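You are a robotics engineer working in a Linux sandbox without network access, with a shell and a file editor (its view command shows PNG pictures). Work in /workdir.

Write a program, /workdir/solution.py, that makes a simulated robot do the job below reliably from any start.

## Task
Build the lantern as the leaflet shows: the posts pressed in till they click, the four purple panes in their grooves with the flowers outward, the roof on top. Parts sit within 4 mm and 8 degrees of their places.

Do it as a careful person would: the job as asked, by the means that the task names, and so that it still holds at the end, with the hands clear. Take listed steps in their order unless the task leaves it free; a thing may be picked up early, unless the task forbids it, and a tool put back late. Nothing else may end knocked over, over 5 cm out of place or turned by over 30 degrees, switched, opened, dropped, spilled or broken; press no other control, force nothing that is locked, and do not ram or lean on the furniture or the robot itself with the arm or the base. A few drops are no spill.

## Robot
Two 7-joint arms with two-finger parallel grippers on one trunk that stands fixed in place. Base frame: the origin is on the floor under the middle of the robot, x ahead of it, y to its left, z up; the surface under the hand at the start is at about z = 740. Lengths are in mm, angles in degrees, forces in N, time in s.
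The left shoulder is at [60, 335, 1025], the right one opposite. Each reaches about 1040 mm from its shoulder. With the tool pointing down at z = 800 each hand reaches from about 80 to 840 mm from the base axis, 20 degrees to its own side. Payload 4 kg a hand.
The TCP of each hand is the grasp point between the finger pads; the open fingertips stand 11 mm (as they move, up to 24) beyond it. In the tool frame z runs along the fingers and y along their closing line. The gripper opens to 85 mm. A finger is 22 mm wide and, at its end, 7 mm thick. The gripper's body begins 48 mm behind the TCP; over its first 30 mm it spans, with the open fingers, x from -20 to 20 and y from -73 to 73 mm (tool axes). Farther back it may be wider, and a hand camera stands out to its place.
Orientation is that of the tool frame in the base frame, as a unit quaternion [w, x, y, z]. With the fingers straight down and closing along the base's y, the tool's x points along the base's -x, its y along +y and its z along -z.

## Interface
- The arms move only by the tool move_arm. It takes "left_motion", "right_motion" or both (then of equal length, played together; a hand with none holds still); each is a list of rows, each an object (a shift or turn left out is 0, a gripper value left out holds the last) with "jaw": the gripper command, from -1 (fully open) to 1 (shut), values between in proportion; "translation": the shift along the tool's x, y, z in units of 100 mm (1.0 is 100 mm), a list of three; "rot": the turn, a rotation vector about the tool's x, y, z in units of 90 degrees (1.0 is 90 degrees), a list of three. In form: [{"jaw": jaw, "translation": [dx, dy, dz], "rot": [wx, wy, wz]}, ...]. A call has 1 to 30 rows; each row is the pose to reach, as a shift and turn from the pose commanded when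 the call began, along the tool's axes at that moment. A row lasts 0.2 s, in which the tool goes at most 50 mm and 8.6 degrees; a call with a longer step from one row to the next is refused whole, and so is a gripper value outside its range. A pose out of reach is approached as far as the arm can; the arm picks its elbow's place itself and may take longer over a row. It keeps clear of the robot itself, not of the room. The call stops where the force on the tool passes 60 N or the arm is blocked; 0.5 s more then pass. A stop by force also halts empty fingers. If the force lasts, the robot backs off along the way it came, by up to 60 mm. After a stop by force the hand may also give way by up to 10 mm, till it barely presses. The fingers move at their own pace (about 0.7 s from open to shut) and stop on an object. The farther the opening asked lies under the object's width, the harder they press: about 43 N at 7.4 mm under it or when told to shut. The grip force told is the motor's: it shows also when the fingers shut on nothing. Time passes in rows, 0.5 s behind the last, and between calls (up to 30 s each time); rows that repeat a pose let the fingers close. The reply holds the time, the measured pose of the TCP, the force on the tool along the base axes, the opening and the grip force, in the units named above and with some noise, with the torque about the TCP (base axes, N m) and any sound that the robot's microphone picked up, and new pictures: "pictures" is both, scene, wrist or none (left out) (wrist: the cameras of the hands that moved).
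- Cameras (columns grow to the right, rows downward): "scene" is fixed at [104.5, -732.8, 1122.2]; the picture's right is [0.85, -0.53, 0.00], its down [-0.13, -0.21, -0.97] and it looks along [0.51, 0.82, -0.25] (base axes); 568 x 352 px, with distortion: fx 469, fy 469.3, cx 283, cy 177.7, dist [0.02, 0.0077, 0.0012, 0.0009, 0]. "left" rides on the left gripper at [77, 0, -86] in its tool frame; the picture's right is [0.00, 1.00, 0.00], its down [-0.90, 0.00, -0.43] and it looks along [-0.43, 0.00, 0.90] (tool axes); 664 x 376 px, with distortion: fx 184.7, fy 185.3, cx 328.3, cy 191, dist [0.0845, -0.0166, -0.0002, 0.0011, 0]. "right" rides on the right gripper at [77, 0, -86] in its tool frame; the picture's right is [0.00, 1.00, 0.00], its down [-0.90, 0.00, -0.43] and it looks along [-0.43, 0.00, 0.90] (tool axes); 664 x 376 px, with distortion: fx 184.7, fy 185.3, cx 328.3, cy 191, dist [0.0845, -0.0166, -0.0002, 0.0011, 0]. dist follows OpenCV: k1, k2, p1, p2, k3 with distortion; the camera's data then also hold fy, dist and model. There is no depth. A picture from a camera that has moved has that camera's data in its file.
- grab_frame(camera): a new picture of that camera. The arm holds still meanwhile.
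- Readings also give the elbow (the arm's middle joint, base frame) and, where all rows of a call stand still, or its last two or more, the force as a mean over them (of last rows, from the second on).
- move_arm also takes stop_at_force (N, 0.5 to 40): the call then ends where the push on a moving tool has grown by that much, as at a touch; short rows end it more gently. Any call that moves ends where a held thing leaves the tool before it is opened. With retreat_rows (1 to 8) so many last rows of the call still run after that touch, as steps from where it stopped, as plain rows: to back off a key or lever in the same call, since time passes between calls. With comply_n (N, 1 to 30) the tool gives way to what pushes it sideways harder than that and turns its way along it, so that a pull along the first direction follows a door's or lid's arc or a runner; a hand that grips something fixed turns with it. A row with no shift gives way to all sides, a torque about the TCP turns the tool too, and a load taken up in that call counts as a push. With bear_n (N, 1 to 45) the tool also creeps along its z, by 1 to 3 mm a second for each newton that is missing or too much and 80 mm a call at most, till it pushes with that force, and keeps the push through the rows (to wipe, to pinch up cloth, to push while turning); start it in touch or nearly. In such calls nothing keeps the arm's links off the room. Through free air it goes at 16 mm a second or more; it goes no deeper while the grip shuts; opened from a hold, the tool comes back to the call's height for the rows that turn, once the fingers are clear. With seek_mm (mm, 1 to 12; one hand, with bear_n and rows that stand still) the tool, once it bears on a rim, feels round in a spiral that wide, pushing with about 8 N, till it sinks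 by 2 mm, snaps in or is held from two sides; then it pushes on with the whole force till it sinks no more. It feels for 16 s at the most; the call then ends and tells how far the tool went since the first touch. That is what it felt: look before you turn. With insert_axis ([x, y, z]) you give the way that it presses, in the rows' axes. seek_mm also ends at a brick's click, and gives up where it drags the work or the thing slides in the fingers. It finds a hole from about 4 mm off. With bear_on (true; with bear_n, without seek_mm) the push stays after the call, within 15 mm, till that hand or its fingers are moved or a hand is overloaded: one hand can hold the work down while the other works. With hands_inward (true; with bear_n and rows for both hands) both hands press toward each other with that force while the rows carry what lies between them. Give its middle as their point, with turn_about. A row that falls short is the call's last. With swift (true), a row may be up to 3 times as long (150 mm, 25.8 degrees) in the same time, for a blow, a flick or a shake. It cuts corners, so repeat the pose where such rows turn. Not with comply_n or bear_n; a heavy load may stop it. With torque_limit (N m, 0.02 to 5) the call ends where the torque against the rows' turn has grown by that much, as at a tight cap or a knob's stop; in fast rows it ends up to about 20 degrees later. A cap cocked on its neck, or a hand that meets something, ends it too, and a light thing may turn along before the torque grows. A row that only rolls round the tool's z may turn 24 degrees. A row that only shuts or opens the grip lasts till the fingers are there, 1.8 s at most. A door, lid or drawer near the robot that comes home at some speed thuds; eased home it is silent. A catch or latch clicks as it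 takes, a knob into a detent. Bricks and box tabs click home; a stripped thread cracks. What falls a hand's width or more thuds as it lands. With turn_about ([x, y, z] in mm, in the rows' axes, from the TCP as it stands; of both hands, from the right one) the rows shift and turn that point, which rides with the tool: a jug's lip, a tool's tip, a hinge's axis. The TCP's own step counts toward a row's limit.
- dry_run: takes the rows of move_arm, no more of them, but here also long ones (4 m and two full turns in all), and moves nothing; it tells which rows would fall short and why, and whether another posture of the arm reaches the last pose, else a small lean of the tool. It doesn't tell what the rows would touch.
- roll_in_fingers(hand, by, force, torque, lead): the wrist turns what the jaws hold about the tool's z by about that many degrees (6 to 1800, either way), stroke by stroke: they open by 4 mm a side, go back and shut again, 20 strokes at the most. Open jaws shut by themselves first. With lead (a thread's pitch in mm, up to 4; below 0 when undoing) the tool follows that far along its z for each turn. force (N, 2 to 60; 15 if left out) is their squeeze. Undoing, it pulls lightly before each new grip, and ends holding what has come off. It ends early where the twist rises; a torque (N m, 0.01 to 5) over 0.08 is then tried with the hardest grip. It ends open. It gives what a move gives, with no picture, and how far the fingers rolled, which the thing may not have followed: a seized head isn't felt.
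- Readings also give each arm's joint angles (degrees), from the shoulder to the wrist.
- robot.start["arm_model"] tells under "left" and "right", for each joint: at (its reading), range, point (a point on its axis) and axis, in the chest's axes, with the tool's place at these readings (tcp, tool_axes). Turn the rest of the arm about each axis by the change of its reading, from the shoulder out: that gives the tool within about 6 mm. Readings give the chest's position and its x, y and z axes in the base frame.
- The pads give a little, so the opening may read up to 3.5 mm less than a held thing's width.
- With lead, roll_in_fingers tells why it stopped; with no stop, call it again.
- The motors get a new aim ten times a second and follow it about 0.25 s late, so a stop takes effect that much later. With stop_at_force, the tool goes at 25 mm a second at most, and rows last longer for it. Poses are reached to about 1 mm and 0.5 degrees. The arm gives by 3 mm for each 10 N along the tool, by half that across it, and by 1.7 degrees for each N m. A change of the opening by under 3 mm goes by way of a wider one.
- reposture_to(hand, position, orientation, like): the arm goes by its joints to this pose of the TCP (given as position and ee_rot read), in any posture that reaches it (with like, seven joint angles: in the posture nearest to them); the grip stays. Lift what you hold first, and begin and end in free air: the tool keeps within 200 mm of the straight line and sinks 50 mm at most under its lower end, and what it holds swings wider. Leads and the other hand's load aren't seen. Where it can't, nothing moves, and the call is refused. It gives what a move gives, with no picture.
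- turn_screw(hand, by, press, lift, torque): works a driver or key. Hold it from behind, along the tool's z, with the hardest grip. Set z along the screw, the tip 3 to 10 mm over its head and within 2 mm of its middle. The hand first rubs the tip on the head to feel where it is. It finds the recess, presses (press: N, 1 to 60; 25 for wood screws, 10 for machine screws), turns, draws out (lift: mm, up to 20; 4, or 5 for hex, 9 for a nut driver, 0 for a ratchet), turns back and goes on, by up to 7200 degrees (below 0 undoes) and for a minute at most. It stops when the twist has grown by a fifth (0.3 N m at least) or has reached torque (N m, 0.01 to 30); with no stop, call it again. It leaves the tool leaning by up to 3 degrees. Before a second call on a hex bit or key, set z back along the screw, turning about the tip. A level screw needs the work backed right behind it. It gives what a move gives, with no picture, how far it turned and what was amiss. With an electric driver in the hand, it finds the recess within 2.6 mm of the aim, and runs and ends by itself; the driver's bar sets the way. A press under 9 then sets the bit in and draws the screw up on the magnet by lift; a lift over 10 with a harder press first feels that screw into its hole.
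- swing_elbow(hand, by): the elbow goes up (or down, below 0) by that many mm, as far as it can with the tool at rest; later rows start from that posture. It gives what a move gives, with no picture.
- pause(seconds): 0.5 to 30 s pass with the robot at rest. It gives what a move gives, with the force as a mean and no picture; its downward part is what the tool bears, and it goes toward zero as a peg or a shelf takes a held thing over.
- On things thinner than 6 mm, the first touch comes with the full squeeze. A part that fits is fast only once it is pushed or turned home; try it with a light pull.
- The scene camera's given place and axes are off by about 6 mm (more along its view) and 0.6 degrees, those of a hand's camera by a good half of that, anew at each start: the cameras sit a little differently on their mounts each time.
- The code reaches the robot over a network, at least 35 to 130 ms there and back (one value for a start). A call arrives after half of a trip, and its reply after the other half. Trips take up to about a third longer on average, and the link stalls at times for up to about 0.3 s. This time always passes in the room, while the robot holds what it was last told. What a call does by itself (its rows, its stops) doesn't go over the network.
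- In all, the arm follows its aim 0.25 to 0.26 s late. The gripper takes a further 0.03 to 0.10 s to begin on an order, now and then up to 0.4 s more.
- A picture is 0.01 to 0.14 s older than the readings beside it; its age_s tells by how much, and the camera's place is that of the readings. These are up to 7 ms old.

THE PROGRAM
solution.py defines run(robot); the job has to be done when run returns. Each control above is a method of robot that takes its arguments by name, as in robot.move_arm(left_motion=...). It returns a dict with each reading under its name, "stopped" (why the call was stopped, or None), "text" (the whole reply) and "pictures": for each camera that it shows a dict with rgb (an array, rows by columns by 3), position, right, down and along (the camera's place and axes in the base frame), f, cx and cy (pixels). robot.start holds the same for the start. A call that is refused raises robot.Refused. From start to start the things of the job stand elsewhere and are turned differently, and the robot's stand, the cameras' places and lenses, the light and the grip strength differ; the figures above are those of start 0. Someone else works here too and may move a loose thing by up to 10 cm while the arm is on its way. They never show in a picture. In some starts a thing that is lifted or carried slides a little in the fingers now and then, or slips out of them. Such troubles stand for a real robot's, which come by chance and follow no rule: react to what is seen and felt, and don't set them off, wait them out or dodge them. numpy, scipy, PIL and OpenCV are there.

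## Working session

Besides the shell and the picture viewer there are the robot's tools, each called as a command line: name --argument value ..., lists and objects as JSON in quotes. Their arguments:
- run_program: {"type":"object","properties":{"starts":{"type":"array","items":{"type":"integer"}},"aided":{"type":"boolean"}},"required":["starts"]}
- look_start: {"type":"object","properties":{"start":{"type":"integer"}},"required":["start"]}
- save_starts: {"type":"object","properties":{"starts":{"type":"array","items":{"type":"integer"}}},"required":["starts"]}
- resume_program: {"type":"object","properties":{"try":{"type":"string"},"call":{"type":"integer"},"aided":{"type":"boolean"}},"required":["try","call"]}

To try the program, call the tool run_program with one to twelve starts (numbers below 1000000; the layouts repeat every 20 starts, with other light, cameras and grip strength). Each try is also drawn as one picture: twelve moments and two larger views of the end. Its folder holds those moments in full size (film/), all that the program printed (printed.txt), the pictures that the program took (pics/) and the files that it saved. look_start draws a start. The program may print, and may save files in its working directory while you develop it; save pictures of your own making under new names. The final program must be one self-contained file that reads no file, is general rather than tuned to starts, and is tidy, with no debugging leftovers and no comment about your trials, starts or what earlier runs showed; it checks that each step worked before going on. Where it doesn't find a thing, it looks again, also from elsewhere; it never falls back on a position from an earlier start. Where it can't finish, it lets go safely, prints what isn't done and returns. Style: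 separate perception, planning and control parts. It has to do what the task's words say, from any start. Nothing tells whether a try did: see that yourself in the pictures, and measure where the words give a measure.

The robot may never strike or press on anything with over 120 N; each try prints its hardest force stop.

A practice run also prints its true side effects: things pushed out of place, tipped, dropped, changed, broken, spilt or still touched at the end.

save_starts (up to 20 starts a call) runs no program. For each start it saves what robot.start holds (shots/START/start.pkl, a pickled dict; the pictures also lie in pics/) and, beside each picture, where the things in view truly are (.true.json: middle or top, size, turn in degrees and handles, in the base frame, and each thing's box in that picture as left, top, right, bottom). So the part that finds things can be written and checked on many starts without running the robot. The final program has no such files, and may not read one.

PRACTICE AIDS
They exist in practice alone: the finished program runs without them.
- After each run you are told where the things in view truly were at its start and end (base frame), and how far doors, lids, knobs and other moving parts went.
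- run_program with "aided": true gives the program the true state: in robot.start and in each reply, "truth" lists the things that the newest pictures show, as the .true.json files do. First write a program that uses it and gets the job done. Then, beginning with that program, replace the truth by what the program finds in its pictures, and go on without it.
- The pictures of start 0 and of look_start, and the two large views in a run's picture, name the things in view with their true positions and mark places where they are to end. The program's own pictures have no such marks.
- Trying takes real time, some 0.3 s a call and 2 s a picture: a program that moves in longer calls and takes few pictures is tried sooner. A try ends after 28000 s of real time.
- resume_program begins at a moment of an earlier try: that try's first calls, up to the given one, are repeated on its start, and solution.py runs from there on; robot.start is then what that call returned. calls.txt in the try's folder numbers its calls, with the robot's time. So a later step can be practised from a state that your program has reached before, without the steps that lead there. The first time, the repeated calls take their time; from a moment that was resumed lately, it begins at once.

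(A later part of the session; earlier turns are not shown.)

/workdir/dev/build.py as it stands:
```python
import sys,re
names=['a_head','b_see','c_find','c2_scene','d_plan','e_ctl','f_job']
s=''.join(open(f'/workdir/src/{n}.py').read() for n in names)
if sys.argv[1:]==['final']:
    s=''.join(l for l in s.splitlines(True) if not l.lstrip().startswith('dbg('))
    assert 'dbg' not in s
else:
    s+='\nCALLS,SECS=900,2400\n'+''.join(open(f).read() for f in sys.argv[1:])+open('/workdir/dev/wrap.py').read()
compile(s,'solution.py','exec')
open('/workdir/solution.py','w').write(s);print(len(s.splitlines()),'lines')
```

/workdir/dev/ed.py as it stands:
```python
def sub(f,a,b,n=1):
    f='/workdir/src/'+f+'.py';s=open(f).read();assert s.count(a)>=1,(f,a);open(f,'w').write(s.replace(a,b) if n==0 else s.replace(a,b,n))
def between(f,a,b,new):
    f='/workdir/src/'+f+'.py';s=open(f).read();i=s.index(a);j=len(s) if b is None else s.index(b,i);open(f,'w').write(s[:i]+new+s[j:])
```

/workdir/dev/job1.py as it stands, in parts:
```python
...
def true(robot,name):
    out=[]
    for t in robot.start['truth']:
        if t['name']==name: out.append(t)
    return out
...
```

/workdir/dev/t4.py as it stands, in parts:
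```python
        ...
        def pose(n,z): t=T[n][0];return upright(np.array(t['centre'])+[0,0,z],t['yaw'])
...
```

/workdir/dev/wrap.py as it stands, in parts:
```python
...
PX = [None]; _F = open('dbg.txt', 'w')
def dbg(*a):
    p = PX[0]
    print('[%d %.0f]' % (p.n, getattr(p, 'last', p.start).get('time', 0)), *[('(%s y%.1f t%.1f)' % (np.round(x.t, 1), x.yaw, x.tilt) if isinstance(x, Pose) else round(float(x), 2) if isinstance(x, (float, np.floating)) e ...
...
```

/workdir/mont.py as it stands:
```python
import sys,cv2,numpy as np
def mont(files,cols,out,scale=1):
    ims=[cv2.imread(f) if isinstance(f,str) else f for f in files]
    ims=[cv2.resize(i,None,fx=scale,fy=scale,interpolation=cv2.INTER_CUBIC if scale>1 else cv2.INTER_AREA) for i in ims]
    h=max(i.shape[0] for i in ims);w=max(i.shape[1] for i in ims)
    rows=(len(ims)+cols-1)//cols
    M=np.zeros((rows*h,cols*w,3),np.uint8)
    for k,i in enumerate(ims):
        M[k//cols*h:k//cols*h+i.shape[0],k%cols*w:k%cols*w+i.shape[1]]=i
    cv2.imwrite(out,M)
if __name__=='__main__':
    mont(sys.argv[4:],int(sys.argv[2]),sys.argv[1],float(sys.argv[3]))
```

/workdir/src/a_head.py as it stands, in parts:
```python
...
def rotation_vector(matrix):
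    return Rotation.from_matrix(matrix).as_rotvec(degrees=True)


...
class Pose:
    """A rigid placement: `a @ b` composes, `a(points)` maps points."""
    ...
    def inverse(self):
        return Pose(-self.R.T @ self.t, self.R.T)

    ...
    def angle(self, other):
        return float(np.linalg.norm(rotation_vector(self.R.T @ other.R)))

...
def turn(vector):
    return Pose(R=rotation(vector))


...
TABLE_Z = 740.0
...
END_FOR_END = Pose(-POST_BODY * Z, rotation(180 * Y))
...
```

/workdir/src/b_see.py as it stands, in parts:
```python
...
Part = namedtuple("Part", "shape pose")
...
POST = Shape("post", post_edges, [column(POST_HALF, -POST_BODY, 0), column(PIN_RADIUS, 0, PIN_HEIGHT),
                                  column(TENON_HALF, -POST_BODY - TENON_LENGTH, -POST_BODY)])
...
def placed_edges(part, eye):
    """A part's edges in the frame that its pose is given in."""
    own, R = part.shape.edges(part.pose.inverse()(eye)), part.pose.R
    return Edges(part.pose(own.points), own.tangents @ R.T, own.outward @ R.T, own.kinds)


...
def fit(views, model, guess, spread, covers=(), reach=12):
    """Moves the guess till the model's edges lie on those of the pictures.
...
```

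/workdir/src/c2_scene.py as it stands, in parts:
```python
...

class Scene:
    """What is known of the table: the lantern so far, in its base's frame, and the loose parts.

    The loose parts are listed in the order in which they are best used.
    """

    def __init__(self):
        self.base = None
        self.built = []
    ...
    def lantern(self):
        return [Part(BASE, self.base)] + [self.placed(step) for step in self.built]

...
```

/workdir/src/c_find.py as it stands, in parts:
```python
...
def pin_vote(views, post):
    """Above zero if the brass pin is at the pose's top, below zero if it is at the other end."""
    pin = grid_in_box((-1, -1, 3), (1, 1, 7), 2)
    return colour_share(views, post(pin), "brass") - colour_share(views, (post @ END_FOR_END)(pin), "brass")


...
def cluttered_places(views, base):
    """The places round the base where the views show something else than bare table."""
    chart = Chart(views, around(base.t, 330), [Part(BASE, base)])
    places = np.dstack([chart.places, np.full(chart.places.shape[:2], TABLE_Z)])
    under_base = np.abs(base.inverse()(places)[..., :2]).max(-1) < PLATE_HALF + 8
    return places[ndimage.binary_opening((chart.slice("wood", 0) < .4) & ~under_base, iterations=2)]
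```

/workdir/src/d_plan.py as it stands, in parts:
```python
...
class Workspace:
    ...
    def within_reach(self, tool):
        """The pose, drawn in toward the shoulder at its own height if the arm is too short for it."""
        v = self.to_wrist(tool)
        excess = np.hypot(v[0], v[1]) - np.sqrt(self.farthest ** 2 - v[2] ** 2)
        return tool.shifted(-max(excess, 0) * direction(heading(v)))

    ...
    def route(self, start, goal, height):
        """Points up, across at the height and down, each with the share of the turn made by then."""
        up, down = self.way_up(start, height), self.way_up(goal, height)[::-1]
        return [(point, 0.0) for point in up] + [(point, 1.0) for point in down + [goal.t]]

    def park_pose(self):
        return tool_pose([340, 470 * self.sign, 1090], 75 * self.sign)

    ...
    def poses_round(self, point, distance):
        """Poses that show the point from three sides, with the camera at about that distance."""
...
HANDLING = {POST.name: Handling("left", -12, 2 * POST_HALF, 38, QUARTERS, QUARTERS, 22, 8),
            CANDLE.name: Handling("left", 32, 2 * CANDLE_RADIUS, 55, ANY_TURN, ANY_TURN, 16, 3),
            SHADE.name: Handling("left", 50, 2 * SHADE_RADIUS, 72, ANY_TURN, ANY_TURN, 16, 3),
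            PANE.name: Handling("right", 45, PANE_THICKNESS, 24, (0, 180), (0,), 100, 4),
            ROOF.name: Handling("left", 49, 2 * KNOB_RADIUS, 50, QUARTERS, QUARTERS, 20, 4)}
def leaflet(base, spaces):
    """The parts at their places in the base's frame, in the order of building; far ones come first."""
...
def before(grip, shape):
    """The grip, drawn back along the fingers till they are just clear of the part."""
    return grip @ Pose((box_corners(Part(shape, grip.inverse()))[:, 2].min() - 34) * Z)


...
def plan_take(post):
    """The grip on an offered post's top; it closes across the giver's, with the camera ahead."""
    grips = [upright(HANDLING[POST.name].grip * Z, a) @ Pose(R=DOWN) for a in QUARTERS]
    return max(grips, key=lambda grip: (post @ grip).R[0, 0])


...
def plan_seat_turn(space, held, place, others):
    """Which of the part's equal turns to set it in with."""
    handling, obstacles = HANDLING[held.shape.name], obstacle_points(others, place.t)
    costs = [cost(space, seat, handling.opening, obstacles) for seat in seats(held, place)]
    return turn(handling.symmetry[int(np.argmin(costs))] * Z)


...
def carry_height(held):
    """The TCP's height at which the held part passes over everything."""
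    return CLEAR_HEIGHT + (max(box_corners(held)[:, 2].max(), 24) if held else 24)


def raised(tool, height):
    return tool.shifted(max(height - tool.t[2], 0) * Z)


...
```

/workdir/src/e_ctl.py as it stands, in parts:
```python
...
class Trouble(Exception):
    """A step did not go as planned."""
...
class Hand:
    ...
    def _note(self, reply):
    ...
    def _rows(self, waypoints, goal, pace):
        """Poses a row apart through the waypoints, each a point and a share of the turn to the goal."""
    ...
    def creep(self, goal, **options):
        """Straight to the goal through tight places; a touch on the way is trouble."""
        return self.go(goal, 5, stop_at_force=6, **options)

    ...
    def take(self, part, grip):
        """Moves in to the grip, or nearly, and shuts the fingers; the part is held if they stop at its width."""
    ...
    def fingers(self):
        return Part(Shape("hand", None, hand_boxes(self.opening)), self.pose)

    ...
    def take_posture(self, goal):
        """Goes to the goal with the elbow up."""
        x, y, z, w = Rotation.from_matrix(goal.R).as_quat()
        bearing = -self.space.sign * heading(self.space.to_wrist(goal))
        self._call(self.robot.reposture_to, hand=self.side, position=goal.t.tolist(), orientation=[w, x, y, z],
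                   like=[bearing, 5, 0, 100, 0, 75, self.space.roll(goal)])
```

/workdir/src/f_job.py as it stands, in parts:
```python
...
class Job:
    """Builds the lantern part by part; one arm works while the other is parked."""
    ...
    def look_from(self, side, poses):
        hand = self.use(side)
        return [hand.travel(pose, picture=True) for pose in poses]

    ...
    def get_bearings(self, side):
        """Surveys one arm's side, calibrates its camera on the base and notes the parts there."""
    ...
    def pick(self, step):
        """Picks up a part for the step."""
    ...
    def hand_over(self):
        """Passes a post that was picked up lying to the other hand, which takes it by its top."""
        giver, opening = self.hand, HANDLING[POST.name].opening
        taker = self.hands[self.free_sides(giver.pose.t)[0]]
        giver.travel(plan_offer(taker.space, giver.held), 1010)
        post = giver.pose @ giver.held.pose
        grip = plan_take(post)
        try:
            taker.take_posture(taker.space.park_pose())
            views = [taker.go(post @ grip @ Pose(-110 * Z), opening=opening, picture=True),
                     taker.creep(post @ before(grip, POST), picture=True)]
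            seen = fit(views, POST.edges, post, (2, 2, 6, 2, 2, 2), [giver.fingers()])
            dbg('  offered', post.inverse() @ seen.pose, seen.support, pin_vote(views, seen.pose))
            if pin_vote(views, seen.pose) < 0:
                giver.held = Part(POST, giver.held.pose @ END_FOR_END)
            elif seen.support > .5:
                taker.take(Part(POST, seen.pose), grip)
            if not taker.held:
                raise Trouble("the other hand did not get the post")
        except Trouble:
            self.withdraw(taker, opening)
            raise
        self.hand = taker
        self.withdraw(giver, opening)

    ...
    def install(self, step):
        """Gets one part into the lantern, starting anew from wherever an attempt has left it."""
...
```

View /workdir/runs/017_start100/film.png

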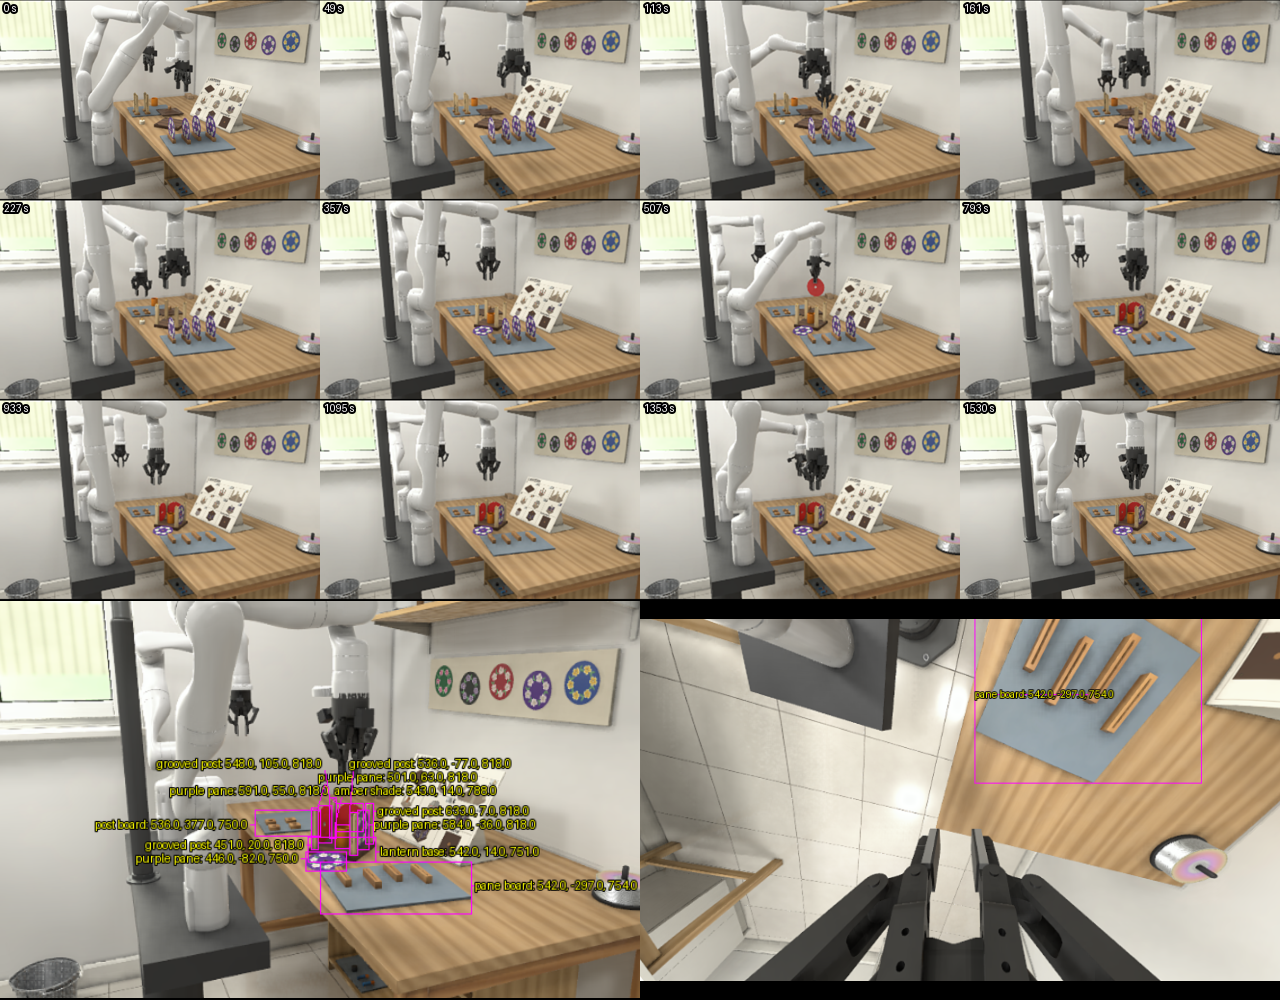

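```bash
cd /workdir; P=runs/017_start100/pics; python3 mont.py v/a.png 2 1 $P/156_right.png $P/157_right.png $P/159_right.png $P/163_right.png $P/165_right.png $P/173_left.png; ls runs/016_start16/pics | grep png | tail -40 | tr '\n' ' '; grep -n -i "pane\|TROUBLE" runs/016_start16/dbg.txt | head -30; python3 -c "
import json;d=json.load(open('shots/0/pics/000_scene.true.json'));print(json.dumps(d)[:3000])"
```

```text
496_left.png 497_left.png 500_right.png 501_right.png 502_right.png 503_right.png 504_right.png 507_left.png 508_left.png 511_left.png 513_left.png 514_left.png 517_right.png 518_right.png 520_right.png 522_right.png 523_right.png 528_left.png 530_left.png 531_left.png 532_left.png 533_left.png 534_left.png 535_left.png 536_left.png 539_right.png 540_right.png 541_right.png 542_right.png 543_right.png 546_left.png 547_left.png 549_left.png 551_left.png 553_left.png 556_right.png 557_right.png 559_right.png 561_right.png 562_right.png 8:[21 66] stock pane ([ 411.2 -192.8  810.7] y88.6 t0.3) ([ 480.2 -224.7  810.6] y88.4 t0.1) ([ 551.6 -197.   811. ] y88.5 t0.6) ([ 620.2 -229.   812.3] y88.3 t0.9)
29:[45 134] TROUBLE post the post left the fingers
118:[183 553]   confirm pane ([ 411.4 -191.8  810.7] y88.3 t0.2) 0.96 
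125:[199 590]   inspect pane ([-0.6 -1.2  0.9] y0.8 t0.7) 0.91 90
127:[200 596]   confirm pane ([ 480.5 -223.8  810.6] y88.3 t0.2) 0.98 
137:[221 662]   inspect pane ([ 0.9  0.1 -1.2] y-0.3 t0.0) 0.94 88
139:[222 666]   confirm pane ([ 551.2 -197.3  810.9] y88.4 t0.1) 0.98 
142:[228 678] TROUBLE pane the pane left the fingers
143:[233 692] stray pane None
144:[238 712] stray pane None
145:[245 733] stray pane None
146:[254 775] stray pane None
147:[263 818] stray pane None
148:[263 818] TROUBLE pane a pane was not found
150:[268 834]   confirm pane ([ 620.1 -229.   812.1] y88.5 t0.3) 0.97 
157:[280 865]   inspect pane ([ 1.1 -0.  -0.3] y-0.1 t0.0) 0.83 90
159:[285 882] stray pane None
160:[290 901] stray pane None
161:[297 922] stray pane None
162:[306 966] stray pane None
163:[315 1010] stray pane None
164:[315 1010] TROUBLE pane a pane was not found
166:[322 1036] stray pane None
167:[327 1052] stray pane None
168:[334 1076] stray pane None
169:[343 1116] stray pane None
170:[352 1156] stray pane None
171:[352 1156] TROUBLE pane a pane was not found
173:[359 1180] stray pane None
174:[364 1197] stray pane None
{"time_s": 0.0, "things": [{"name": "lantern base", "centre": [542.0, 14.0, 751.0], "size": [160.0, 160.0, 23.0], "yaw": -49.0, "tilt": 0, "foot_top_z": [740.0, 763.0], "box": [219, 229, 321, 275]}, {"name": "battery candle", "centre": [382.0, 110.0, 760.0], "size": [37.0, 37.0, 40.0], "yaw": -68.0, "tilt": 0, "foot_top_z": [740.0, 780.0], "box": [169, 238, 189, 259]}, {"name": "amber shade", "centre": [611.0, 491.0, 778.0], "size": [53.0, 52.0, 60.0], "yaw": 146.0, "tilt": 0, "foot_top_z": [748.0, 808.0], "box": [200, 169, 219, 193]}, {"name": "purple pane", "centre": [434.0, -230.0, 812.0], "size": [120.0, 120.0, 1.0], "yaw": -98.0, "tilt": 90, "foot_top_z": [750.0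, 874.0], "box": [277, 242, 314, 328]}, {"name": "purple pane", "centre": [500.0, -269.0, 812.0], "size": [120.0, 120.0, 1.0], "yaw": -98.0, "tilt": 90, "foot_top_z": [750.0, 874.0], "box": [327, 242, 373, 327]}, {"name": "purple pane", "centre": [573.0, -249.0, 812.0], "size": [120.0, 120.0, 1.0], "yaw": -98.0, "tilt": 90, "foot_top_z": [750.0, 874.0], "box": [356, 227, 402, 306]}, {"name": "purple pane", "centre": [638.0, -288.0, 812.0], "size": [120.0, 120.0, 1.0], "yaw": -98.0, "tilt": 90, "foot_top_z": [750.0, 874.0], "box": [402, 227, 457, 305]}, {"name": "lantern roof", "centre": [643.0, 267.0, 771.0], "size": [160.0, 160.0, 46.0], "yaw": -5.0, "tilt": 0, "foot_top_z": [748.0, 794.0], "box": [217, 191, 299, 224]}, {"name": "grooved post", "centre": [414.0, 372.0, 821.0], "size": [18.0, 18.0, 143.0], "yaw": -97.0, "tilt": 0, "foot_top_z": [750.0, 892.0], "box": [147, 157, 156, 210]}, {"name": "grooved post", "centre": [405.0, 297.0, 821.0], "size": [18.0, 18.0, 143.0], "yaw": -97.0, "tilt": 0, "foot_top_z": [750.0, 892.0], "box": [152, 162, 165, 220]}, {"name": "grooved post", "centre": [489.0, 363.0, 821.0], "size": [18.0, 18.0, 143.0], "yaw": -97.0, "tilt": 0, "foot_top_z": [750.0, 892.0], "box": [178, 153, 188, 206]}, {"name": "grooved post", "centre": [480.0, 288.0, 821.0], "size": [18.0, 18.0, 143.0], "yaw": -97.0, "tilt": 0, "foot_top_z": [750.0, 892.0], "box": [185, 160, 197, 215]}, {"name": "pane board", "centre": [542.0, -297.0, 754.0], "size": [260.0, 320.0, 28.0], "yaw": -98.0, "tilt": 0, "foot_top_z": [740.0, 768.0], "box": [247, 272, 542, 358]}, {"name": "post board", "centre": [536.0, 377.0, 750.0], "size": [260.0, 320.0, 21.0], "yaw": -97.0, "tilt": 0, "foot_top_z": [740.0, 761.0], "box": [131, 187, 252, 234]}, {"name": "lantern leaflet", "centre": [870.0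, -34.0, 873.0], "size": [420.0, 193.0, 265.0], "yaw": -85.0, "tilt": 0, "foot_top_z": [740.0, 1005.0], "box": [316, 105, 531, 276]}]}
```

View /workdir/v/a.png

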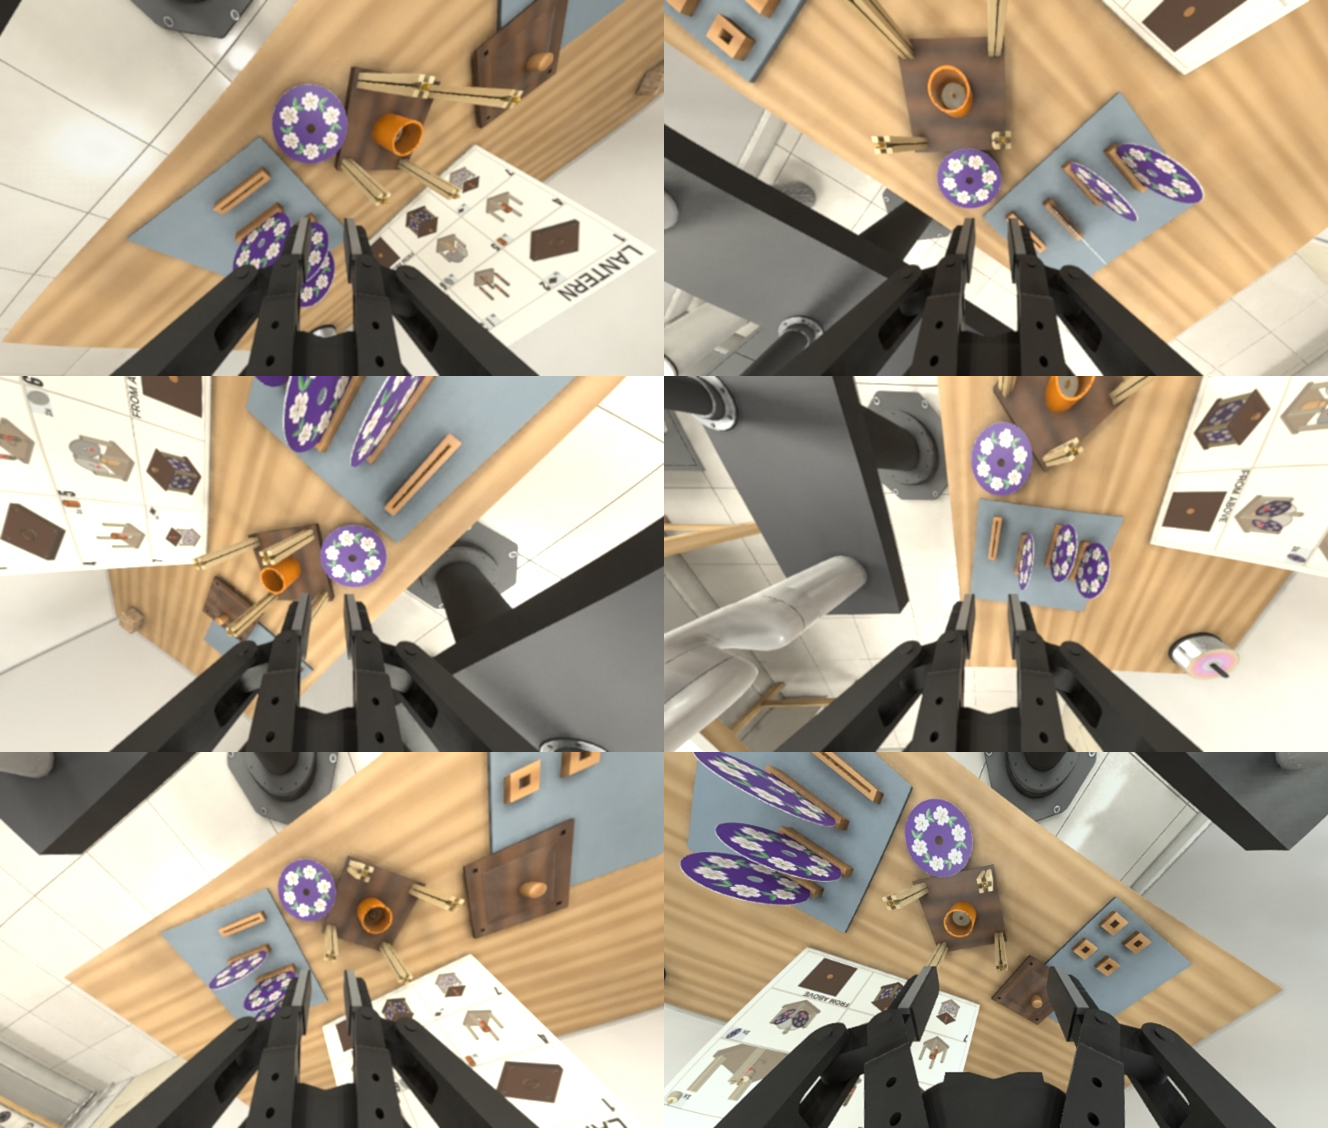

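```bash
cd /workdir/dev; cat > /tmp/e.py <<'EOF'
from ed import *
sub('c2_scene','''class Scene:''','''def measure_offered(views, hand, held):
    """Where a post that the other hand holds crosswise lies in its fingers, in which it swings easily."""
    fits = [fit(views, lambda eye: placed_edges(held, eye), hand.pose @ turn(swing * Y), (5, 1.5, 2, 1.5, 6, 1.5), [hand])
            for swing in range(-20, 21, 10)]
    best = max(fits, key=lambda f: f.support)
    post = best.pose @ held.pose
    dbg('  offered', hand.pose.inverse() @ best.pose, np.array([f.support for f in fits]), pin_vote(views, post))
    if best.support < .5:
        return None
    return Part(POST, hand.pose.inverse() @ (post if pin_vote(views, post) >= 0 else post @ END_FOR_END))


class Scene:''')
between('f_job','        post = giver.pose @ giver.held.pose','            if not taker.held:','''        post = lambda: giver.pose @ giver.held.pose
        grip, views = plan_take(post()), []
        try:
            taker.take_posture(taker.space.park_pose())
            for move, stand_off in ((taker.go, Pose(-110 * Z)), (taker.creep, Pose(-55 * Z))):
                views.append(move(post() @ grip @ stand_off, opening=opening, picture=True))
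                seen = measure_offered(views, giver.fingers(), giver.held)
                if seen and seen.pose.angle(giver.held.pose) > 90:
                    giver.held = seen
                    raise Trouble("the post is offered by its wrong end")
                giver.held = seen or giver.held
            if seen:
                taker.creep(post() @ before(grip, POST))
                taker.take(Part(POST, post()), grip)
''')
EOF
PYTHONPATH=. python3 /tmp/e.py
cat > job6.py <<'EOF'

SEED=1
def drop(self,step,k):
    h=self.hand;sc=self.scene
    rng=np.random.default_rng(int(PX[0].start['left_position'][0]*10)+k+SEED*100)
    seat=sc.base@step.pose@plan_seat_turn(h.space,h.held,sc.base@step.pose,sc.lantern())@h.held.pose.inverse()
    goal=h.space.within_reach(raised(seat,carry_height(h.held)))
    rows=h._rows(h.space.route(h.pose,goal,carry_height(h.held)),goal,40)
    n=min(rng.integers(7,19),len(rows));rows=rows+rows[-1:]*3;shape=h.held.shape;h.held=None
    inv=h.pose.inverse();R=[]
    for j,p in enumerate(rows[:n+3]):
        s=inv@p;R.append({'translation':(s.t/100).tolist(),'rot':(rotation_vector(s.R)/90).tolist(),'jaw':1.0 if j<n else 1-2*HANDLING[shape.name].opening/85})
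    h._note(h.robot.move_arm(**{h.side+'_motion':R}));dbg('DROP',shape.name,h.pose,n,len(rows)-3)
def _build(self):
    for hand in self.hands.values():
        hand.take_posture(hand.space.park_pose())
    views = self.get_bearings("left") + self.get_bearings("right")
    self.scene.clutter = cluttered_places(views, self.scene.base)
    for k,step in enumerate(leaflet(self.scene.base, self.spaces)[:LAST]):
        if k<FIRST: self.install(step);continue
        for _ in range(3):
            try:
                self.pick(step);drop(self,step,k);break
            except Trouble as t: dbg('TROUBLE',t)
        p=self.hand.pose.t*(1,1,0)+TABLE_Z*Z
        self.look_from(self.hand.side,self.hand.space.poses_round(p,350));dbg('LOOKED')
Job.build=_build
FIRST,LAST=6,10
EOF
echo 'FIRST,LAST=4,6' > job7.py; python3 build.py job6.py
```

```text
1814 lines
```

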